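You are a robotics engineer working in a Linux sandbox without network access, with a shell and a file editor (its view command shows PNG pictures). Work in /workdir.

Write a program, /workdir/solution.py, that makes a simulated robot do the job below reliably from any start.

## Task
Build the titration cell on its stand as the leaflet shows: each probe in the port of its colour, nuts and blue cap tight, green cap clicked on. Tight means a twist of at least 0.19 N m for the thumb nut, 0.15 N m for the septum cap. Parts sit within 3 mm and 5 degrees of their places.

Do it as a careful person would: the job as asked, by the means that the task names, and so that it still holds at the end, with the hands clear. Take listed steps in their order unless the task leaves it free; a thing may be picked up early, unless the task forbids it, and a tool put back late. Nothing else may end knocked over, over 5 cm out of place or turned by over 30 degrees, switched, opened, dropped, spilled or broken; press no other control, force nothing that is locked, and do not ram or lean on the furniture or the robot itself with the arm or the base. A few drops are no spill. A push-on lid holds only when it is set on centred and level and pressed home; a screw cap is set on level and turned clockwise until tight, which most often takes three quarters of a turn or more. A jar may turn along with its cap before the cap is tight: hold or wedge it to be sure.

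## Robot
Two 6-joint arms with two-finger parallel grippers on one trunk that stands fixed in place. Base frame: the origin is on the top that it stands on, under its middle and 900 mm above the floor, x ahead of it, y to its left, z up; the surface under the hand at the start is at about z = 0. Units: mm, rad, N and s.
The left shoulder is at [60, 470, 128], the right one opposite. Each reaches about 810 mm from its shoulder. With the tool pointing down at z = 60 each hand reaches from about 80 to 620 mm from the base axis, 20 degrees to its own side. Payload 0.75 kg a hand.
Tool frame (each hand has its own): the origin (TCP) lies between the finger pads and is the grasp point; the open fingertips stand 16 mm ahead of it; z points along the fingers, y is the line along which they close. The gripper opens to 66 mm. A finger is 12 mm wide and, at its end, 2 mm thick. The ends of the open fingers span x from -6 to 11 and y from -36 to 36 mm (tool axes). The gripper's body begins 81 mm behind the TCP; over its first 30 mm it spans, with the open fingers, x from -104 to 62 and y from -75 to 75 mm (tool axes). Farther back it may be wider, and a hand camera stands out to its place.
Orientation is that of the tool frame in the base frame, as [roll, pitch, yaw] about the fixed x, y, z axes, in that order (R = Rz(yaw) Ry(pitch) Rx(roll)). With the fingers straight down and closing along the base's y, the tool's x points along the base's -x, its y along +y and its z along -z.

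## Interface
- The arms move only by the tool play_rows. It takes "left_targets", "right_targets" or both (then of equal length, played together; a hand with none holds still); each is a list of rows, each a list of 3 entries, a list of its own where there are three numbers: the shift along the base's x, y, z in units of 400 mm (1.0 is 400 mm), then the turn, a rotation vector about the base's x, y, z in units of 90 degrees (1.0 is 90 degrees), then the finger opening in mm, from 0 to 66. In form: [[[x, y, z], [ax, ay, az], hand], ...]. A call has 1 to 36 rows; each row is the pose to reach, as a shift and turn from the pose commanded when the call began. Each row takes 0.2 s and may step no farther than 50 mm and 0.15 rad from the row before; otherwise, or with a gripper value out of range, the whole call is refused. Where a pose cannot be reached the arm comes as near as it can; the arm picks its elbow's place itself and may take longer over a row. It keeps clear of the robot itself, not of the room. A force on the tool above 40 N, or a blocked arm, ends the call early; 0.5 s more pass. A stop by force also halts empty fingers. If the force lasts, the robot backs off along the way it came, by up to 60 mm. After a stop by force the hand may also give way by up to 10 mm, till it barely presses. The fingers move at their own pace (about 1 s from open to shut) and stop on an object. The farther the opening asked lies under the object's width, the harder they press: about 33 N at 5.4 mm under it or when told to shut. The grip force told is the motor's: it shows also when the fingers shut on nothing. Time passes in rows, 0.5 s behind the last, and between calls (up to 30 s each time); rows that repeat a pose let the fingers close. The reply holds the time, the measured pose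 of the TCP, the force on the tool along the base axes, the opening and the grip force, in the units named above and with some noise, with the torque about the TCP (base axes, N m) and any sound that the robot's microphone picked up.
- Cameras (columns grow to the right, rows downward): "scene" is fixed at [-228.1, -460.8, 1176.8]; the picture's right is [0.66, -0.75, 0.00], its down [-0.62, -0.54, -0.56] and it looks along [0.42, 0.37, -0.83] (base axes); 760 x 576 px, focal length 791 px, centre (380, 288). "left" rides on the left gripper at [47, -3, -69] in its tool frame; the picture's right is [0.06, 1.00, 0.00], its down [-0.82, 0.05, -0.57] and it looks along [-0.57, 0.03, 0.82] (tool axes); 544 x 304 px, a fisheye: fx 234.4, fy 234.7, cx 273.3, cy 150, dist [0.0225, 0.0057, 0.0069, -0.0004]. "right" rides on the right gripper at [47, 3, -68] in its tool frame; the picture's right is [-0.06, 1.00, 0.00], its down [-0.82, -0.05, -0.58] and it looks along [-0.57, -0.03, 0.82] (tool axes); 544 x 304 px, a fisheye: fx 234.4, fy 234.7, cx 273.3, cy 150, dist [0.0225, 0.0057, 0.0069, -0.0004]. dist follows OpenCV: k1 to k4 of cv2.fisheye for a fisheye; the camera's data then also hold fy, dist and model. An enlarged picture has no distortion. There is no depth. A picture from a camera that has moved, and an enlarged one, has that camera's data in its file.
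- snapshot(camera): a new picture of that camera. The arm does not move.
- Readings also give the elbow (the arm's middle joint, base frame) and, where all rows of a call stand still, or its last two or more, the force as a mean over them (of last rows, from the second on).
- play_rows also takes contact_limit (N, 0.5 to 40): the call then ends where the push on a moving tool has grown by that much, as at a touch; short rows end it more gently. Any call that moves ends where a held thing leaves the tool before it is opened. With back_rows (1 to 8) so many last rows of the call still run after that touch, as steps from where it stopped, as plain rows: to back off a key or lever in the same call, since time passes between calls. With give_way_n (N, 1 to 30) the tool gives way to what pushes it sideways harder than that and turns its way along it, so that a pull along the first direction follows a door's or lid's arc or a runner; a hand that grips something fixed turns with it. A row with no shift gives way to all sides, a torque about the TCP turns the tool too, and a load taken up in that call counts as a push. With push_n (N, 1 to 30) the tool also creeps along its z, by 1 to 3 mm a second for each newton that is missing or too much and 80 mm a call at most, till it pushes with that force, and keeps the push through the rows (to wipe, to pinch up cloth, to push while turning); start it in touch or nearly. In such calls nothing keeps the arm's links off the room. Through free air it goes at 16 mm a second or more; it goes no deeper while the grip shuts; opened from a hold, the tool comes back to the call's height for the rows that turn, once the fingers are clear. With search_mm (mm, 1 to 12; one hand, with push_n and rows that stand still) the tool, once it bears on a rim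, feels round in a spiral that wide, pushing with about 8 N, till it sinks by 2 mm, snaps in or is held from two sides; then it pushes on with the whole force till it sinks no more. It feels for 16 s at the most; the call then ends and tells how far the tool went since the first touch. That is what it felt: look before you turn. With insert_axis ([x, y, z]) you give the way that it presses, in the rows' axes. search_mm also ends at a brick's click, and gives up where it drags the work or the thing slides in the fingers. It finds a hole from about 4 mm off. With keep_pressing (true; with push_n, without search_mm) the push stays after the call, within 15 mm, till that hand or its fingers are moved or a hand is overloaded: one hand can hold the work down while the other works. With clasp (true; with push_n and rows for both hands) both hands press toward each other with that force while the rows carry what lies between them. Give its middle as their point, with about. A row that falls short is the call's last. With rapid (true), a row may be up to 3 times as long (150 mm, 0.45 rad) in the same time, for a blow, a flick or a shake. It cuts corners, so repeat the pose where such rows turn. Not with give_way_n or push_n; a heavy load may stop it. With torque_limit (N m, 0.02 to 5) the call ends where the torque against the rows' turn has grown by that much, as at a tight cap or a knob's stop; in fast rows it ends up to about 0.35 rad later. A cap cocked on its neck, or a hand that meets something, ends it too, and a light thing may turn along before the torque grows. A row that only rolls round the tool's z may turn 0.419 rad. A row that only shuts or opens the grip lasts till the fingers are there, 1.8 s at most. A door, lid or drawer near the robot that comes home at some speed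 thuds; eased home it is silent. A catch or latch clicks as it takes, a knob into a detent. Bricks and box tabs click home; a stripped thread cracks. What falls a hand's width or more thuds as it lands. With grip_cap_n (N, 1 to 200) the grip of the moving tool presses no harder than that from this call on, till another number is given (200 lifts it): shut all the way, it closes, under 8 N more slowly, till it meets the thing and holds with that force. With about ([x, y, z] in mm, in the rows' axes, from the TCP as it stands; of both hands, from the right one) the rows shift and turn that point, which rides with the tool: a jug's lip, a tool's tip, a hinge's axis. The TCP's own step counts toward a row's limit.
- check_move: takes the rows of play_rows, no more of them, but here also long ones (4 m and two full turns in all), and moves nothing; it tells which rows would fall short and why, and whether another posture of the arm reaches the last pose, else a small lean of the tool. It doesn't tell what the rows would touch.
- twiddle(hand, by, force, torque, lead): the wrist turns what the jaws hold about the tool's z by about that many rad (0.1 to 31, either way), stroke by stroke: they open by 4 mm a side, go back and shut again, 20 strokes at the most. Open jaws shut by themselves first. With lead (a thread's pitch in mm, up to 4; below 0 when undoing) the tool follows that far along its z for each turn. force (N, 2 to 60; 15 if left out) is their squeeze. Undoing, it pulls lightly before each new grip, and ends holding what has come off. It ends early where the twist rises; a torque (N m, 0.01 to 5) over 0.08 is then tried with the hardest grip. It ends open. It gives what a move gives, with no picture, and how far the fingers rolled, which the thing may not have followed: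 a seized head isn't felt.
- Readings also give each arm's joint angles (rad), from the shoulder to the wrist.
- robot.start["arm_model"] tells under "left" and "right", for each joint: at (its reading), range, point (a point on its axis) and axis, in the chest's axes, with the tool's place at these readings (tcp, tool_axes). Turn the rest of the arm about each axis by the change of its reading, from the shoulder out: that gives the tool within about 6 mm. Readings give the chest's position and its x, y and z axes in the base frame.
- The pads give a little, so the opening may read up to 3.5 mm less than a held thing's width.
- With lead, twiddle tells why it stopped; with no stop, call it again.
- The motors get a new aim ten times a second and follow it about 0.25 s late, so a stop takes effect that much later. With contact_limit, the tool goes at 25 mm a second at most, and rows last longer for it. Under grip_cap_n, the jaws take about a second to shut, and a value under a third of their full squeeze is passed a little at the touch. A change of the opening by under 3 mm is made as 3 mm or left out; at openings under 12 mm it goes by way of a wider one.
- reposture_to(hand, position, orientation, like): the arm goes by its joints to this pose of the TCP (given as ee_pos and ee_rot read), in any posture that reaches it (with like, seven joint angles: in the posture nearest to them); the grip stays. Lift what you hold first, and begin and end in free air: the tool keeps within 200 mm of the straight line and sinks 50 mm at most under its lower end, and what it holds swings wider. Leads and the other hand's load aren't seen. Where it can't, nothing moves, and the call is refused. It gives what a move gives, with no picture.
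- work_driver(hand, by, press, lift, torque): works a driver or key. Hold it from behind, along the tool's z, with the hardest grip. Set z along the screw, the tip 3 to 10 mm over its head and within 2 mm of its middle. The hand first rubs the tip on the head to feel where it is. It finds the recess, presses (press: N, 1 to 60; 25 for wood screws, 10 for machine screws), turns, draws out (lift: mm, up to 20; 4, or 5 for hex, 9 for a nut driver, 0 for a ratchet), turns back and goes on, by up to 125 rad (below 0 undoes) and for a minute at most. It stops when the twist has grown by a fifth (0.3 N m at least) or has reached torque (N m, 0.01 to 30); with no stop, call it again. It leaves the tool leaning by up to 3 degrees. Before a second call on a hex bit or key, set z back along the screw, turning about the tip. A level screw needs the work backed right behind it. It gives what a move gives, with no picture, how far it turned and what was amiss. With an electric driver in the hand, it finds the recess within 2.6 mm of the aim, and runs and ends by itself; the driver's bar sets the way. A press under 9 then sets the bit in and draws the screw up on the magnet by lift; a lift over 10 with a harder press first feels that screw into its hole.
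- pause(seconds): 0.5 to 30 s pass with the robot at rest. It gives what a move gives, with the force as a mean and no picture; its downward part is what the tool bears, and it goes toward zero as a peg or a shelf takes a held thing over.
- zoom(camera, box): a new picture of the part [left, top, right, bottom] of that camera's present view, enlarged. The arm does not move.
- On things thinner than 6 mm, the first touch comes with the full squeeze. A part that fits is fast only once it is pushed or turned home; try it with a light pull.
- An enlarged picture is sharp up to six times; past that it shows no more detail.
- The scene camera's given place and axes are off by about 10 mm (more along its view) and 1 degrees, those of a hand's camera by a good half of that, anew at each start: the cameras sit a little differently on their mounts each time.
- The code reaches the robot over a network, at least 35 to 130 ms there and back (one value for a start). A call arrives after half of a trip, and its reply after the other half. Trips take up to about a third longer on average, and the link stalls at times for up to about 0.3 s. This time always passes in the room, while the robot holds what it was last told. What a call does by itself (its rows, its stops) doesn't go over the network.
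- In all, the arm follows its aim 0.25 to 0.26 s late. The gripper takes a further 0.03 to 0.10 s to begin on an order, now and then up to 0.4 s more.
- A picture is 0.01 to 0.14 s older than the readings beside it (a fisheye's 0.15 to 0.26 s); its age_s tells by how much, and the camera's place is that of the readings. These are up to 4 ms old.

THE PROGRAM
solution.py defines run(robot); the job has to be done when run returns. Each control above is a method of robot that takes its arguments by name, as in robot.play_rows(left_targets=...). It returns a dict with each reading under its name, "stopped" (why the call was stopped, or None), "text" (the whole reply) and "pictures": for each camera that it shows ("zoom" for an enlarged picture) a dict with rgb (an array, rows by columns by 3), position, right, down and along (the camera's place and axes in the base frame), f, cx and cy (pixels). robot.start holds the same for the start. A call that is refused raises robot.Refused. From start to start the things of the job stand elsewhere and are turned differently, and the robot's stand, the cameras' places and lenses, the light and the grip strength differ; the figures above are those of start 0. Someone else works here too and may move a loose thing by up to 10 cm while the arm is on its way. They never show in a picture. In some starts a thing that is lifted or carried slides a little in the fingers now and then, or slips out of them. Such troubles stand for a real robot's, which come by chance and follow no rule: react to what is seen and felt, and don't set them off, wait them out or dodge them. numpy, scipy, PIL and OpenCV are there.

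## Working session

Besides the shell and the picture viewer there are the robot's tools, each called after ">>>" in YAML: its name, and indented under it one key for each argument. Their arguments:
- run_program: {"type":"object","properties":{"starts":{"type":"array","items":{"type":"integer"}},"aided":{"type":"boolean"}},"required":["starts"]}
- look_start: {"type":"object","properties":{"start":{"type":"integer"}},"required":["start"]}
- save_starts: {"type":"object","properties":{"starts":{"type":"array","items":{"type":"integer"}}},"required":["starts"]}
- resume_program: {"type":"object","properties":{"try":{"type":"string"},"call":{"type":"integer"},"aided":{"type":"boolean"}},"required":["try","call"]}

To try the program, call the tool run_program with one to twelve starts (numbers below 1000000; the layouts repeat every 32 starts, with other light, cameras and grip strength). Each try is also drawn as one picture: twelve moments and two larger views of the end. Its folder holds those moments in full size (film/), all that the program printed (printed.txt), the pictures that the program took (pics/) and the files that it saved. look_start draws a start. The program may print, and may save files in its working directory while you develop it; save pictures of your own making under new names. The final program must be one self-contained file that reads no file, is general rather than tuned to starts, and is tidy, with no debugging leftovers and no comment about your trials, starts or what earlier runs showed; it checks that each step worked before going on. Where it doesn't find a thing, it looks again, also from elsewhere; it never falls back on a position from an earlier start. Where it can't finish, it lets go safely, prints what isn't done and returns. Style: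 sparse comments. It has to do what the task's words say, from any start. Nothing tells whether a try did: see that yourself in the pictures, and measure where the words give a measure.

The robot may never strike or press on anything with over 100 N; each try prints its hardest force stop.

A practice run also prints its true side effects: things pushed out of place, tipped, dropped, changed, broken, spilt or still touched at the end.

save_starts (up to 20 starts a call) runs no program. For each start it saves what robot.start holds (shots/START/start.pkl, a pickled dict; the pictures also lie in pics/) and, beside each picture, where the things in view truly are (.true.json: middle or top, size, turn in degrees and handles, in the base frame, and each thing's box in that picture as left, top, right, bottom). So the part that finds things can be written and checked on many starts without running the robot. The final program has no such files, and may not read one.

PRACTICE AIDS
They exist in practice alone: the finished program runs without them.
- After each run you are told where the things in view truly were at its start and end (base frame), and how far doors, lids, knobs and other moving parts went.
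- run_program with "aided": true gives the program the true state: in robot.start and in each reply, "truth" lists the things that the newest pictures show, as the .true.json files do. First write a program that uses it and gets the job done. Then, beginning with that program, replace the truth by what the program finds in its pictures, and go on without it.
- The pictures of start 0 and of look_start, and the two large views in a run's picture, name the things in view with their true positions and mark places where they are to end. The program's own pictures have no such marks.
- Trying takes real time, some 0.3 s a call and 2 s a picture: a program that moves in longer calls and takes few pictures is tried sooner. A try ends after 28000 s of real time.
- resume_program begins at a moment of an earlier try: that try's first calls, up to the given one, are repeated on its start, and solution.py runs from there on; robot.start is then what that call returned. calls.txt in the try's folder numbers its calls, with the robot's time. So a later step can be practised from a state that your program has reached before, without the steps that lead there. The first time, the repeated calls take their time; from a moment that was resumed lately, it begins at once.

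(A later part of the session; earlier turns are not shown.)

```bash
cd /workdir && cat src/20_vision.py src/25_robot.py src/30_belief.py
```

```text
# ---------------------------------------------------------------- pictures

def balance_of(rgb):
    """Gains that turn the table, the most common bright surface, grey."""
    pixels = cv2.blur(rgb, (5, 5))[::4, ::4].reshape(-1, 3).astype(float) + 1
    level = pixels.mean(1)
    pixels = pixels[(level > np.percentile(level, 55)) & (pixels.max(1) < 252)]
    return 1 / np.median(pixels / pixels.mean(1, keepdims=True), axis=0)


class Picture:
    def __init__(self, data, balance):
        axes = np.array([data["right"], data["down"], data["along"]]).T
        self.stated = pose(data["position"], Rotation.from_matrix(axes).as_rotvec())
        self.f = data["f"]
        self.centre = np.array([data["cx"], data["cy"]]) - .5
        self.size = np.array(data["rgb"].shape[1::-1])
        image = data["rgb"].astype(np.float32) * balance.astype(np.float32)
        self.levels = [cv2.GaussianBlur(image, (0, 0), .6)]
        for _ in range(4):
            self.levels.append(cv2.pyrDown(self.levels[-1]))

    def pixel(self, points):
        return points[..., :2] / np.maximum(points[..., 2:], 1) * self.f + self.centre

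    def inside(self, uv, border=3):
        return ((uv > border) & (uv < self.size - border)).all(-1)

    def sample(self, uv, level=0):
        grid = (uv.reshape(len(uv), -1, 2) / 2 ** level).astype(np.float32, copy=False)
        out = cv2.remap(self.levels[level], grid, None, cv2.INTER_LINEAR,
                        borderMode=cv2.BORDER_REPLICATE)
        return out.reshape(*uv.shape[:-1], 3)

    def project(self, T, points, normals):
        """Pixels, outward picture normals and pixels per mm of edge points."""
        points, normals = carry(T, points), (normals @ T[:3, :3].T)[:, :2]
        length = np.maximum(norm(normals, axis=1), 1e-6)
        return self.pixel(points), normals / length[:, None], self.f / np.maximum(points[:, 2], 1) / length

    def support(self, uv, normals, colours, gap):
        """How clearly (-1 to 1) each edge shows at each of its places uv[edge, place]."""
        level = int(np.clip(np.log2(gap), 0, 4))
        across = (normals[:, None] * gap).astype(np.float32)
        inner, outer = self.sample(uv - across, level), self.sample(uv + across, level)
        step = ((inner - outer) @ colours[:, :, None].astype(np.float32))[..., 0]
        return np.clip(step / (2 * (inner[..., 1] + outer[..., 1]) + 40), -1, 1)

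    def find_edges(self, uv, normals, colours, reach):
        """Offsets along the normals to the best edges, and their strengths."""
        offsets = np.arange(-reach - 2, reach + 2.1, .5)
        line = uv[:, None] + normals[:, None] * offsets[:, None]
        along = normals[:, None, ::-1] * (1, -1)
        profile = sum(self.sample(line + along * k) for k in (-1.2, 0, 1.2)) / 3
        step = ((profile[:, :-4] - profile[:, 4:]) @ colours[:, :, None])[..., 0]
        step /= 2 * profile.mean((1, 2))[:, None] + 20
        left, middle, right = step[:, :-2], step[:, 1:-1], step[:, 2:]
        offsets = offsets[3:-3]
        strength = np.where((middle >= left) & (middle > right), middle, 0).clip(0)
        best = np.arange(len(uv)), (np.sqrt(strength) * np.exp(-.7 * (offsets / reach) ** 2)).argmax(1)
        bend = np.minimum(left - 2 * middle + right, -1e-9)[best]
        return offsets[best[1]] + np.clip(.25 * (left - right)[best] / bend, -.5, .5), strength[best]


def in_view(picture, T, points, blockers):
    """Which points of a thing at T (camera frame) show in the picture."""
    points = carry(T, points)
    seen = picture.inside(picture.pixel(points)) & (points[:, 2] > 15)
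    length = dot(points, points)

    def passes(body, place, grow):
        middle = carry(place, body.middle)
        miss = points * np.clip(points @ middle / length, 0, 1)[:, None] - middle
        return seen & (dot(miss, miss) < (body.radius + grow) ** 2)

    for shape, place, grow in blockers:
        if seen.any() and passes(shape, place, grow).any():
            back = inv(place)
            for solid in shape.solids:
                near = passes(solid, place, grow)
                if near.any():
                    seen[near] = ~solid.hides(carry(back, points[near]), back[:3, 3], grow)
    return seen


class Match:
    """Fit of a shape to a picture, from a guess T (camera frame) with covariance spread."""

    def __init__(self, picture, shape, T, spread, blockers):
        self.picture, self.shape, self.guess, self.blockers = picture, shape, T, blockers
        self.spread = spread + np.diag([1e-10] * 3 + [1e-6] * 3)
        self.prior = np.linalg.inv(self.spread)
        self.twist, self.info = np.zeros(6), np.zeros((6, 6))
        self.score = self.shown = self.count = self.surprise = 0
        if not self.gather():
            return
        reach = self.shift()
        for k in range(6):
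            if k in (0, 3) and not self.gather():
                return
            self.refine(max(1.5, reach * .62 ** k))
        self.surprise = self.twist @ self.prior @ self.twist

    @property
    def T(self):
        return self.guess @ exp(self.twist)

    def gather(self):
        edges = self.shape.outline(inv(self.T)[:3, 3], 260)
        seen = in_view(self.picture, self.T, edges[0], self.blockers)
        self.points, self.normals, self.colours = (e[seen] for e in edges)
        self.count, self.shown = seen.sum(), seen.sum() / max(len(seen), 1)
        return self.count >= 12

    def lay_out(self):
        uv, normals, scale = self.picture.project(self.T, self.points, self.normals)
        return uv, normals, scale, np.c_[cross(self.points, self.normals), self.normals] * scale[:, None]

    def shift(self):
        """Slides the outline over the picture; returns how far its edges may still be off."""
        uv, normals, _, J = self.lay_out()
        slide = np.linalg.solve(normals.T @ normals + np.eye(2) * .01, normals.T @ J)
        rest = J - normals @ slide
        reach = np.clip(2.5 * np.sqrt(dot(rest @ self.spread, rest).mean()), 2.5, 9)
        cover = slide @ self.spread @ slide.T + np.eye(2) * .5
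        span = np.minimum(3.5 * np.sqrt(np.diag(cover)), 110)
        if span.max() < 5:
            return max(reach, span.max())
        gap = np.clip(span.max() / 14, 1.3, min(4, np.ptp(uv, axis=0).max() / 7 + 1.3))
        steps = [np.arange(-(s // gap), s // gap + 1) * gap for s in span]
        grid = np.stack(np.meshgrid(*steps), -1).reshape(-1, 2)
        i = thin(len(uv), 70)
        score = self.picture.support(uv[i, None] + grid, normals[i], self.colours[i], gap).mean(0)
        weight = np.linalg.inv(cover)
        best = grid[(score - .008 * dot(grid @ weight, grid)).argmax()]
        self.twist = self.spread @ slide.T @ weight @ best
        return max(reach, 1.5 * gap)

    def refine(self, reach):
        uv, normals, scale, J = self.lay_out()
        offset, strength = self.picture.find_edges(uv, normals, self.colours, reach)
        noise = np.hypot(max(.25, reach / 6), .1 * scale)
        trust = np.clip(strength, 0, 1) * (strength > .3) / noise ** 2 * min(1, 24 / len(uv))
        # A seventh unknown takes up that edges show a little outside or inside their places.
        J = np.c_[J, np.hypot(.2, .08 * scale)]
        prior = np.eye(7)
        prior[:6, :6] = self.prior
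        step = np.zeros(7)
        for k in range(5):
            miss = offset - J @ step
            weight = trust / (1 + (miss / np.maximum(2 * noise, reach / (k + 1))) ** 2) ** 2
            H = J.T @ (J * weight[:, None])
            step = np.linalg.solve(H + prior, J.T @ (weight * offset) - prior[:, :6] @ self.twist)
        self.twist = self.twist + step[:6]
        self.info = H[:6, :6] - np.outer(H[6, :6], H[6, :6]) / (H[6, 6] + 1)
        self.miss = (offset - J @ step) / scale
        self.fits = np.clip(strength / .7, 0, 1) * (abs(offset - J @ step) < np.maximum(.8, .4 * scale))
        self.score = self.fits.mean()


# ---------------------------------------------------------------- the robot's build

SIDES = {"left": 1, "right": -1}
SIGNS = {"left": np.array([-1, 1, 1, -1, 1, -1]), "right": np.ones(6)}
AXES = np.array([EZ, EY, EY, EZ, EY, EZ])
LINKS = np.array([(0, 0, 0), (0, 0, 0), (59.55, 0, 300), (0, 0, 200), (0, 0, 100), (0, 0, 199.8)])
# The joints' range for the left arm; the robot's body limits the first.
LOWEST = np.array([-1.335, -1.7, .5, -1.7, -1.6, -2.95])
HIGHEST = np.array([1.13, 1.19, 3.0, 1.7, 2.1, 2.95])
SPARE = np.array([.02, .1, .1, .1, .1, .15])
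DOWN = np.diag([-1.0, 1, -1, 1])
TIP = 16.0


def shoulder(side):
    return np.array([60.0, 470.0 * SIDES[side], 128.0])


def chain(side, q):
    frames, T = [], pose(shoulder(side))
    for link, axis, angle in zip(LINKS, AXES, q):
        T = T @ pose(link, axis * angle)
        frames.append(T)
    return np.array(frames)


def joint_twists(frames, about=np.zeros(3)):
    axes = (frames[:, :3, :3] @ AXES[:, :, None])[..., 0]
    return np.vstack([axes.T, cross(axes, about - frames[:, :3, 3]).T])


def gravity_load(frames):
    """The torque (N m) that the arm's own weight puts on each joint."""
    load = np.zeros(6)
    for link, at, newtons in ((1, (20, 0, 200), 8), (2, (0, 0, 150), 6), (5, (-8, 0, -130), 9)):
        load[:link + 1] -= joint_twists(frames, carry(frames[link], at))[5, :link + 1] * newtons / 1000
    return load


def solve_joints(side, T):
    """Joint angles with the elbow up and the forearm rolled least, or None out of reach."""
    x, y, z = carry(T, [0, 0, -LINKS[5, 2]]) - shoulder(side)
    upper, fore, crook = norm(LINKS[2]), 300.0, np.arctan2(LINKS[2, 0], LINKS[2, 2])
    bend = (x * x + y * y + z * z - upper ** 2 - fore ** 2) / (2 * upper * fore)
    if abs(bend) >= 1:
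        return None
    bend, waist = np.arccos(bend), np.arctan2(y, x)
    lean = np.arctan2(np.hypot(x, y), z) - np.arctan2(fore * np.sin(bend), upper + fore * np.cos(bend))
    R = (rot(EZ * waist) @ rot(EY * (lean + bend)))[:3, :3].T @ T[:3, :3]
    way = 1 if R[0, 2] >= 0 else -1
    twist = np.arctan2(way * R[1, 2], way * R[0, 2])
    pitch = way * np.arccos(np.clip(R[2, 2], -1, 1))
    roll = yaw_of((rot(EZ * twist) @ rot(EY * pitch))[:3, :3].T @ R)
    return np.array([waist, lean - crook, bend + crook, twist, pitch, roll])


def pose_miss(T, goal):
    """Turn and shift from T to goal, in the base's axes."""
    return np.concatenate([log(goal @ inv(T))[:3], goal[:3, 3] - T[:3, 3]])


def follow(side, q, goal, part=np.eye(4), any_yaw=False):
    """Joint angles near q that bring part, a pose in the tool frame, to goal."""
    scale = np.array([200, 200, 0 if any_yaw else 200, 1, 1, 1])
    for _ in range(3):
        frames = chain(side, q)
        T = frames[-1] @ part
        miss = pose_miss(T, goal)
        if any_yaw:
            miss[:3] = swing(T[:3, 2], goal[:3, 2])
        J = joint_twists(frames, T[:3, 3]) * scale[:, None]
        q = q + np.linalg.solve(J.T @ J + np.eye(6) * 9, J.T @ (miss * scale))
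    return q


def reach(side, place):
    return norm((place - shoulder(side))[..., :2], axis=-1)


def joint_travel(a, b):
    """About how far (mm) any part of the arm goes between two postures."""
    turn = b - a
    return norm(turn * (550, 450, 330, 200, 150, 110))


def posture(side, radius, bearing, z, tilt=0.0, roll=0.0):
    """Joint angles for a tool that leans outward from the shoulder by tilt."""
    place = shoulder(side) * (1, 1, 0) + polar(radius, bearing, z)
    return solve_joints(side, pose(place, EZ * bearing) @ rot(-EY * tilt) @ DOWN @ rot(EZ * roll))


def finger(width, side, back=-30):
    """A finger from its tip back to z = back."""
    tip = np.array([(x, y, TIP) for x in (-1.5, 8.6) for y in (-.12, 1.08)])
    root = np.array([(x, y, -30) for x in (-18.2, 18.4) for y in (4.6, 19.8)])
    corners = np.vstack([tip, tip + (root - tip) * (TIP - back) / (TIP + 30)])
    return (corners + EY * width / 2) * (1, side, 1)


def fingertips(width):
    return Shape([Solid(finger(width, side), BLACK) for side in (1, -1)], trim=lambda p: p[:, 2] > -22)


@cache
def finger_shapes(width):
    roots = [block((-28, 25), side * (width / 2 + np.array([6, 30])), (-82, -50)) for side in (1, -1)]
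    return Shape([Solid(finger(width, side, -52)) for side in (1, -1)] + roots)


def strut(a, b, radius):
    a, b = np.array(a, float), np.array(b, float)
    ends = np.vstack([circle(radius, z, n=8) for z in (0, norm(b - a))])
    return Solid(carry(pose(a, swing(EZ, b - a)), ends))


HAND = Shape([block((-29, 23), (-75, 75), (-104, -81)), block((-32, 36), (-40, 40), (-205, -100)),
              block((-104, -30), (-25, 25), (-152, -98)), block((22, 64), (-16, 16), (-112, -66))])
FOREARM = Shape([block((-28, 28), (-48, 48), (-30, 70)), block((-25, 25), (-34, 34), (70, 315))])
UPPER_ARM = Shape([block((-30, 30), (-55, 55), (-25, 60)), block((-20, 20), (-25, 25), (60, 270)),
                   block((-20, 85), (-42, 42), (270, 325))])
FOOT = Shape([lathe([(112, 0), (112, 22), (72, 45), (66, 180)], at=(8, 0)),
              block((-205, -60), (-48, 48), (0, 45))])
MAST = Shape([drum(48, 0, 75, 1, at=(8, 0)), strut((8, 0, 60), (-153, 5, 568), 26),
              strut((-153, 5, 568), (-105, 10, 690), 45), block((-160, -40), (-85, 95), (650, 740))])


# ---------------------------------------------------------------- what is believed

def spread(tilt=0.0, yaw=0.0, side=0.0, up=0.0):
    return np.array([tilt * DEG, tilt * DEG, yaw * DEG, side, side, up])


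class Belief:
    """One Kalman filter over the errors of the arms, the cameras and the places of all things."""
    SIZE = 200

    def __init__(self):
        self.P = np.zeros((self.SIZE, self.SIZE))
        self.members, self.used = [], 0

    def enrol(self, member, size):
        member.index = slice(self.used, self.used + size)
        self.used += size
        self.members.append(member)

    def relate(self, frame, thing):
        """The thing's pose in the frame, and how its error (own axes) hangs on the state."""
        T = thing.T
        J = adjoint(inv(T)) @ (thing.jacobian() - frame.jacobian())
        return inv(frame.T) @ T, J

    def correct(self, J, info, pull):
        """Takes in a measure of J x, in information form."""
        PJ = self.P @ J.T
        mix = np.linalg.inv(np.eye(len(J)) + info @ J @ PJ)
        change = PJ @ mix @ pull
        self.P -= PJ @ mix @ info @ PJ.T
        # Large corrections leave errors of second order behind.
        self.P = (self.P + self.P.T) / 2 + np.diag((.04 * change) ** 2)
        for member in self.members:
            member.nudge(change[member.index])

    def blend(self, index, rows, sigma=0.0):
        """Replaces the errors at index by rows @ state plus fresh noise."""
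        self.P[index] = rows @ self.P
        self.P[:, index] = self.P @ rows.T
        self.P[index, index] += np.diag(np.ones(len(rows)) * sigma ** 2)


class Ground:
    T = np.eye(4)

    def jacobian(self):
        return np.zeros((6, Belief.SIZE))


GROUND = Ground()


class Frame:
    """An uncertain pose relative to a parent."""

    def __init__(self, belief, parent=GROUND, local=np.eye(4), sigma=0.0):
        self.belief = belief
        belief.enrol(self, 6)
        self.reset(parent, local, sigma)

    @property
    def T(self):
        return self.parent.T @ self.local

    def jacobian(self):
        J = self.parent.jacobian()
        J[:, self.index] += adjoint(self.T)
        return J

    def nudge(self, change):
        self.local = self.local @ exp(change)

    def loosen(self, sigma, keep=1.0):
        self.belief.blend(self.index, np.eye(Belief.SIZE)[self.index] * keep, sigma)

    def reset(self, parent, local, sigma):
        self.parent, self.local = parent, local
        self.loosen(sigma, 0.0)

    def attach(self, parent):
        self.local, J = self.belief.relate(parent, self)
        self.belief.blend(self.index, J)
        self.parent = parent

    def rides_on(self, frame):
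        return self.parent is frame or isinstance(self.parent, Frame) and self.parent.rides_on(frame)
```

```bash
cd /workdir && cat src/35_world.py src/40_arm.py
```

```text
class Limb:
    """An arm's true pose: its readings, the offsets and sag of its joints, and what these leave over."""
    DOUBT = np.r_[np.array([1.3, 1.3, 1.3, 2, 2, 2]) * DEG, 0, .002, .004, .01, .01, 0]
    SLOP = spread(.25, .25, 1.2, 1.2)

    def __init__(self, belief, side):
        self.side, self.errors, self.width = side, np.zeros(12), 66.0
        belief.enrol(self, 12)
        belief.blend(self.index, np.zeros((12, Belief.SIZE)), self.DOUBT)
        self.read(np.zeros(6))
        self.tool = Frame(belief, self, sigma=self.SLOP)
        self.mount = Frame(belief, self.tool)
        self.last_look = None

    def read(self, q):
        self.q, self.load = q, gravity_load(chain(self.side, q))
        self.nudge(0)

    def nudge(self, change):
        self.errors = self.errors + change
        self.angles = self.q + self.errors[:6] + self.errors[6:] * self.load
        self.frames = chain(self.side, self.angles)
        self.T = self.frames[-1]

    def jacobian(self):
        J, twists = GROUND.jacobian(), joint_twists(self.frames)
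        J[:, self.index] = np.hstack([twists, twists * self.load])
        return J

    def as_read(self, angles):
        return angles - self.errors[:6] - self.errors[6:] * gravity_load(chain(self.side, angles))

    def allows(self, angles, spare=SPARE):
        if angles is None:
            return False
        q = (angles - self.errors[:6]) * (SIDES[self.side], 1, 1, 1, 1, 1)
        return (q > LOWEST + spare).all() and (q < HIGHEST - spare).all()

    def age(self):
        """What a picture told of the leftover error fades as the arm moves away."""
        if self.last_look is not None:
            moved = pose_miss(self.last_look, self.T)
            keep = np.exp(-(norm(moved[3:]) + 200 * norm(moved[:3]) + 1) / 600)
            self.tool.local = exp(log(self.tool.local) * keep)
            self.tool.loosen(self.SLOP * np.sqrt(1 - keep ** 2), keep)
        self.last_look = self.T

    def bodies(self):
        return [(UPPER_ARM, self.frames[1]), (FOREARM, self.frames[2]), (HAND, self.tool.T)]


class Thing(Frame):
    def __init__(self, belief, kind):
        super().__init__(belief)
        self.kind, self.shape = kind, SHAPES[kind]
        self.known, self.fitted, self.credit = False, False, 0

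    @property
    def middle(self):
        return carry(self.T, self.shape.middle)


LEAFLET_LEAN = 30 * DEG
LEAFLET = Shape([Solid([(x, y, z) for x in (-213, 213)
                        for y, z in ((-4, 0), (150, 267), (157, 265), (195, 0))])])
# How dark the leaflet is printed, in squares of 17 mm.
LEAFLET_PRINT = np.array([list(row) for row in (
    "244544444443311111111110 233444344443322111221111 211243124422244113431232 "
    "111212343224413334314511 135423675225423555324521 256523444335424656424521 "
    "333323234423334455433321 322242114521254224642211 237411231212322253213411 "
    "136411452125732397225511 135311452356654676424521 322231221344455556522311 "
    "321251011521112234542111 113111015940011126874101 115210015851001017984000 "
    "013211025651000017774000 114431112321111123333111 ").split()], np.float32)
TABLE = np.array([(x, y, 0.0) for x in range(60, 900, 160) for y in range(-640, 641, 160)])

# Round stand-ins by which the large things are found before their turn is known.
BLOBS = {kind: Shape([drum(radius, 0, height, .1, colour)]) for kind, radius, height, colour in
         (("stand", 92, 30, BEIGE), ("rack", 130, 4, GREY), ("head", 60, 14, GREY))}
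BLOBS["glass"] = glass_shape(GREEN * 7)
LOADED_RACK = Shape(SHAPES["rack"].solids, [SHAPES[kind].edges + np.outer(np.eye(6)[0], slot)
                                            for kind, slot in SLOTS.items()], 2 * np.pi)
# How much of its outline a thing has to show to be found.
NEEDED = dict.fromkeys(SHAPES, .72) | {"stand": .55, "rack": .62, "head": .65, "glass": .48}


class World:
    """Where everything is, as far as the pictures have shown."""

    def __init__(self):
        self.belief = Belief()
        self.limbs = {side: Limb(self.belief, side) for side in SIDES}
        self.scene, self.camera = Frame(self.belief), Frame(self.belief)
        self.things = [Thing(self.belief, kind) for kind in SHAPES for _ in range(3 if kind == "nut" else 1)]
        self.leaflet, self.leaflet_score = None, .45
        self.balance, self.picture, self.source = {}, None, None

    def __getitem__(self, kind):
        return next(thing for thing in self.things if thing.kind == kind)

    def missing(self):
        return [thing for thing in self.things if not thing.known]

    def fixtures(self):
        out = [(MAST, np.eye(4))] + [(FOOT, pose(shoulder(side) * (1, 1, 0))) for side in SIDES]
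        return out + ([] if self.leaflet is None else [(LEAFLET, self.leaflet)])

    def take_in(self, source, data):
        """Makes a picture the present one."""
        first = source not in self.balance
        if first:
            self.balance[source] = balance_of(data["rgb"])
        self.picture, self.source = Picture(data, self.balance[source]), source
        stated = self.picture.stated
        if source == "scene":
            if first:
                self.scene.reset(GROUND, stated, np.r_[np.full(3, .7 * DEG), 8, 8, 13])
            self.camera.reset(self.scene, np.eye(4), np.r_[np.full(3, 1e-4), .1, .1, .5])
            return
        limb = self.limbs[source]
        if first:
            limb.stated_mount = inv(chain(source, limb.q)[-1]) @ stated
            limb.mount.reset(limb.tool, limb.stated_mount, np.r_[np.full(3, .4 * DEG), 3, 3, 8])
        limb.read(follow(source, limb.q, stated @ inv(limb.stated_mount)))
        limb.age()
        self.camera.reset(limb.mount, np.eye(4), np.r_[np.full(3, 3e-4), .05, .05, .05])

    def blockers(self, thing):
        out = [(shape, T, 8) for shape, T in self.fixtures()]
        for side, limb in self.limbs.items():
            own = side == self.source
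            out += [(shape, T, 8) for shape, T in limb.bodies()[:1 if own else 3]]
            out.append((finger_shapes(round(limb.width)), limb.tool.T, .5 if own else 3))
        out += [(other.shape, other.T, -.5 if other.parent is thing or thing.parent is other else 1)
                for other in self.things if other.known and other is not thing
                and (thing.kind, other.kind) != ("cross", "glass")]
        back = inv(self.camera.T)
        return [(shape, back @ T, grow) for shape, T, grow in out]

    def match(self, frame, shape, blockers, doubt=0.0):
        T, J = self.belief.relate(self.camera, frame)
        return Match(self.picture, shape, T, J @ self.belief.P @ J.T + np.diag(np.ones(6) * doubt ** 2), blockers)

    def accept(self, frame, match):
        T, J = self.belief.relate(self.camera, frame)
        offset = log(inv(T) @ match.guess)
        floor = .08 + .25 * T[2, 3] / match.picture.f
        blur = np.linalg.inv(np.eye(6) + match.info * spread(.15, .1, floor, floor) ** 2)
        pull = (match.info + match.prior) @ match.twist + match.info @ offset
        self.belief.correct(J, blur @ match.info, blur @ pull)

    def see_fingers(self):
        limb = self.limbs[self.source]
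        match = self.match(limb.tool, fingertips(limb.width), [])
        if match.score > .65 and match.surprise < 30:
            self.accept(limb.tool, match)
        return match

    def track(self, thing):
        """Looks for a known thing where it is believed to be; one that keeps missing there is lost."""
        match = self.match(thing, thing.shape, self.blockers(thing))
        vague = np.sqrt(np.diag(match.spread)[3:].sum()) > 15
        needed = NEEDED[thing.kind] - (.08 if vague else .17)
        match.seen = match.score > needed and match.surprise < 30 and match.shown > (.4 if vague else .15)
        if match.seen:
            self.accept(thing, match)
            thing.credit = min(thing.credit + 1, 3)
        elif match.shown > .7 and match.score < needed - .08 and thing.parent is GROUND:
            thing.credit -= 1
            thing.known = thing.credit >= 0
        return match

    def track_all(self):
        known = [thing for thing in self.things if thing.known]
        return {thing: self.track(thing) for thing in sorted(known, key=lambda t: t.parent is not GROUND)}

    def ground_at(self, thing, place):
        """Height at which a thing rests at a place, and the doubt of its pose there."""
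        rack, size = self["rack"], thing.shape.width / 2
        if rack.known and thing is not rack:
            outside = (abs(carry(inv(rack.T), place)[:2]) - (125, 110)).max()
            if outside < -size - 10:
                return 4.0, spread(.3, 0, 0, .3)
            if outside < size + 10:
                return 2.0, spread(min(8, 110 / size), 0, 0, 2)
        return 0.0, spread(.15, 0, 0, .2)

    def scan(self, shape, cells, reach, step):
        """Poses on the table, within reach of the cells, at which the picture looks most like the shape."""
        picture, back, found = self.picture, inv(self.camera.T), []
        side = np.arange(-reach, reach + step / 2, step)
        shifts = np.stack(np.meshgrid(side, side, [0]), -1).reshape(-1, 3)
        for cell in cells:
            middle = cell + EZ * shape.middle[2]
            slides = picture.pixel(carry(back, middle + shifts))
            if not picture.inside(slides).any() or carry(back, middle)[2] < 60:
                continue
            slides = (slides - picture.pixel(carry(back, middle))).astype(np.float32)
            for yaw in np.arange(0, shape.turn + 1e-3, 2 * step / shape.radius):
                T = back @ pose(cell, EZ * yaw)
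                points, normals, colours = shape.outline(inv(T)[:3, 3], 24 + int(shape.radius / 4))
                uv, normals, scale = picture.project(T, points, normals)
                uv = uv.astype(np.float32)[:, None] + slides
                score = picture.support(uv, normals, colours, max(1, .6 * step * np.median(scale)))
                score = score.mean(0).reshape(len(side), -1)
                peaks = np.flatnonzero((score == cv2.dilate(score, np.ones((7, 7)))) & (score > .2))
                found += [(score.flat[i], cell + shifts[i], yaw) for i in peaks]
        return [entry[1:] for entry in sorted(found, key=lambda entry: -entry[0])[:200]]

    def is_free(self, thing, place):
        """Whether the thing could stand there without being inside another."""
        height = 1.5 if thing.shape.width > 70 else 8
        points = place + np.vstack([circle(.3 * thing.shape.width, height, n=6), height * EZ])
        others = [(t.shape, t.T) for t in self.things if t.known and t is not thing] + self.fixtures()
        return not any(norm(carry(T, shape.middle) - place) < shape.radius + thing.shape.radius
                       and shape.distance(carry(inv(T), points)).min() < 0 for shape, T in others)

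    def discover(self, thing, cells=TABLE):
        """Searches the present picture for a thing whose place is not known."""
        shape = LOADED_RACK if thing.kind == "rack" else thing.shape
        blockers, back = self.blockers(thing), inv(self.camera.T)
        step, reach = np.clip(shape.radius / 6, 2.8, 7.5), 80
        probes = shape.surface(8)[thin(len(shape.surface(8)), 30)]

        def best(found, count):
            return list(islice(((place, yaw) for place, yaw in found if self.is_free(thing, place) and in_view(
                self.picture, back @ pose(place, EZ * yaw), probes, blockers).mean() > .4), count))

        blob = BLOBS.get(thing.kind)
        found = self.scan(blob or shape, cells, reach, blob.radius / 5 if blob else step)
        if blob and shape.turn:
            found = self.scan(shape, [place for place, _ in best(found, 3)], blob.radius / 2.5, step)
        matches = []
        for place, yaw in best(found, 6):
            height, doubt = self.ground_at(thing, place)
            T = pose(place + EZ * height, EZ * yaw)
            ray = inv(back @ T)[:3, 3] * .02
            wide = np.diag((doubt + spread(1, 5 * (shape.turn > 0), step * .7, 1)) ** 2)
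            wide[3:, 3:] += np.outer(ray, ray)
            match = Match(self.picture, shape, back @ T, wide, blockers)
            matches.append((match.score * min(1, .5 + match.shown), match, T, doubt))
        score, match, T, doubt = max(matches, key=lambda entry: entry[0], default=(0,) * 4)
        if score < NEEDED[thing.kind]:
            return False
        thing.reset(GROUND, T, doubt + spread(0, 15 * (thing.shape.turn > 0), 80, 0))
        self.accept(thing, match)
        thing.known, thing.credit = True, 1
        if thing.kind == "rack":
            for kind, slot in SLOTS.items():
                if self[kind].parent in (GROUND, thing):
                    self[kind].reset(thing, pose(slot), spread(1, 0, 1, .3))
                    self[kind].known = True
        return True

    def discover_all(self):
        for thing in self.missing():
            if thing.kind not in SLOTS:
                self.discover(thing)

    def find_leaflet(self):
        """Slides the leaflet's print over planes that lean as it does."""
        picture, back = self.picture, inv(self.camera.T)
        rows, columns = LEAFLET_PRINT.shape
        across, up = np.meshgrid(np.arange(-700, 700, 8.67), (rows - np.arange(rows)) * 17.46)
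        for yaw, depth in product(np.radians([a + b for a in (-90, 90) for b in range(-24, 25, 3)]),
                                  range(-900, 900, 8)):
            T = rot(EZ * yaw) @ pose(EY * depth)
            if not 150 < T[0, 3] < 900 or inv(back @ T)[:3, 3] @ (0, -np.cos(LEAFLET_LEAN), .5) < 100:
                continue
            points = np.stack([across, up * np.sin(LEAFLET_LEAN), up * np.cos(LEAFLET_LEAN)], -1)
            uv = picture.pixel(carry(back @ T, points))
            dark = -picture.sample(uv, int(np.clip(np.log2(12 * picture.f / norm((back @ T)[:3, 3])), 0, 4))).sum(-1)
            dark = np.maximum(dark - np.percentile(dark, 30), 0) ** .5
            for half in (0, 1):
                score = cv2.matchTemplate(dark[:, half::2].copy(), LEAFLET_PRINT ** .5, cv2.TM_CCOEFF_NORMED)[0]
                if score.max() > self.leaflet_score:
                    middle = across[0, half::2][score.argmax():][:columns].mean()
                    self.leaflet, self.leaflet_score = T @ pose(EX * middle), score.max()



# ---------------------------------------------------------------- moving an arm

class Stopped(Trouble):
    """The robot ended a move early."""


def along(start, miss, share):
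    return pose(start[:3, 3] + miss[3:] * share, miss[:3] * share) @ rot(log(start)[:3])


class Arm:
    """Moves a limb. Its joints are soft and stick, so each is led by its slack in the way it goes."""
    SLACK = np.array([2.2, 3, 7, 1.7, 3.2, 1.6]) / 1000
    SLACK_PER_LOAD = np.array([0, 1.35, 0, 0, 0, 0]) / 1000
    SAG = np.array([0, -2.8, -2, 0, -5, 0]) / 1000
    STIFFNESS = np.array([43, 300, 250, 10, 40, 10])

    def __init__(self, robot, limb):
        self.robot, self.limb, self.side = robot, limb, limb.side
        self.opening, self.held = 66.0, None
        self.take(robot.start)
        self.rebase()

    def take(self, reply):
        side = self.side
        turn = Rotation.from_euler("xyz", reply[side + "_ee_rot"]).as_rotvec()
        q = np.array(reply[side + "_joint angles"])[[0, 1, 3, 4, 5, 6]] * SIGNS[side]
        self.limb.read(follow(side, q, pose(reply[side + "_ee_pos"], turn)))
        self.limb.age()
        self.limb.width, self.reply = reply[side + "_width"], reply

    def lead(self, q, way=0.0):
        load = gravity_load(chain(self.side, q))
        return q + self.SAG * load + way * (self.SLACK + self.SLACK_PER_LOAD * abs(load))

    def rebase(self):
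        """Guesses the commanded pose, from which rows count; the next moves correct the guess."""
        self.aim, self.doubt = chain(self.side, self.lead(self.limb.q))[-1], 20.0

    def play(self, aims):
        """Commands joint angles, one set per row, or more rows where the steps are too long."""
        poses = [self.aim]
        for T in (chain(self.side, q)[-1] for q in aims):
            start, miss = poses[-1], pose_miss(poses[-1], T)
            count = int(max(norm(miss[:3]) / .125, norm(miss[3:]) / 48)) + 1
            poses += [along(start, miss, (k + 1) / count) for k in range(count)]
        while len(poses) > 1:
            steps = (pose_miss(self.aim, T) for T in poses[1:37])
            rows = [[(step[3:] / 400).tolist(), (step[:3] / (np.pi / 2)).tolist(), float(self.opening)]
                    for step in takewhile(lambda step: norm(step[:3]) < 1.8, steps)]
            poses = poses[len(rows):]
            self.aim = poses[0]
            self.call("play_rows", **{self.side + "_targets": rows})
            if self.reply["stopped"] or "out of reach" in self.reply["text"]:
                self.rebase()
                raise Stopped(self.reply["stopped"] or "the arm fell short")

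    def move(self, path, push=0.0, touch=False):
        """Goes through true joint angles, one set per row, and then presses down with push newtons."""
        start = anchor = self.limb.q
        aims, zone = [], .0012
        for q in map(self.limb.as_read, path):
            anchor = np.clip(anchor, q - zone, q + zone)
            aims.append(self.lead(q, (q - anchor) / zone))
        if push:
            frames = chain(self.side, q)
            strain = -push / 1000 * joint_twists(frames, frames[-1, :3, 3])[5] / self.STIFFNESS
            aims += [aims[-1] + strain * share for share in np.linspace(0, 1, int(push / 4) + 2)[1:]]
        self.play(aims + aims[-1:] * (3 if abs(q - start)[3] > .02 else 1))
        if not (push or touch):
            self.doubt += .06 + min(joint_travel(start, q) / 400, 1)
            gain = self.doubt / (self.doubt + 1)
            late = np.where(abs(q - anchor) > .9 * zone, q - self.limb.q, 0).clip(-.08, .08)
            miss = pose_miss(chain(self.side, q)[-1], chain(self.side, q - late)[-1])
            self.aim, self.doubt = along(self.aim, miss, gain), gain

    def go(self, *waypoints):
        """Moves by the joints, easing off at each waypoint."""
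        path = [self.limb.angles]
        for q in waypoints:
            shares = np.linspace(0, np.pi, int(joint_travel(path[-1], q) / 32) + 3)[1:]
            path += list(path[-1] + np.outer((1 - np.cos(shares)) / 2, q - path[-1]))
        self.move(path[1:])

    def steer(self, part, *goals, any_yaw=True, step=10.0, **more):
        """Brings part, a pose in the tool frame, to each goal in a straight line."""
        part, path = self.limb.tool.local @ part, [self.limb.angles]
        for goal in goals:
            start = chain(self.side, path[-1])[-1] @ part
            miss = pose_miss(start, goal)
            if any_yaw:
                miss[:3] = swing(start[:3, 2], goal[:3, 2])
            count = int(max(norm(miss[3:]) / step, norm(miss[:3]) / .05)) + 2
            for share in np.sin(np.arange(1, count + 1) / count * np.pi / 2):
                path.append(follow(self.side, path[-1], along(start, miss, share), part, any_yaw))
        self.move(path[1:], **more)

    def shift(self, by, **more):
        self.steer(np.eye(4), pose(by) @ self.limb.tool.T, any_yaw=False, **more)

    def call(self, control, **arguments):
        self.take(getattr(self.robot, control)(**arguments))

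    def set_opening(self, opening):
        self.opening = opening
        self.call("play_rows", **{self.side + "_targets": [[[0, 0, 0], [0, 0, 0], float(opening)]]})

    def relax(self):
        self.play([self.lead(self.limb.q)] * 2)
```

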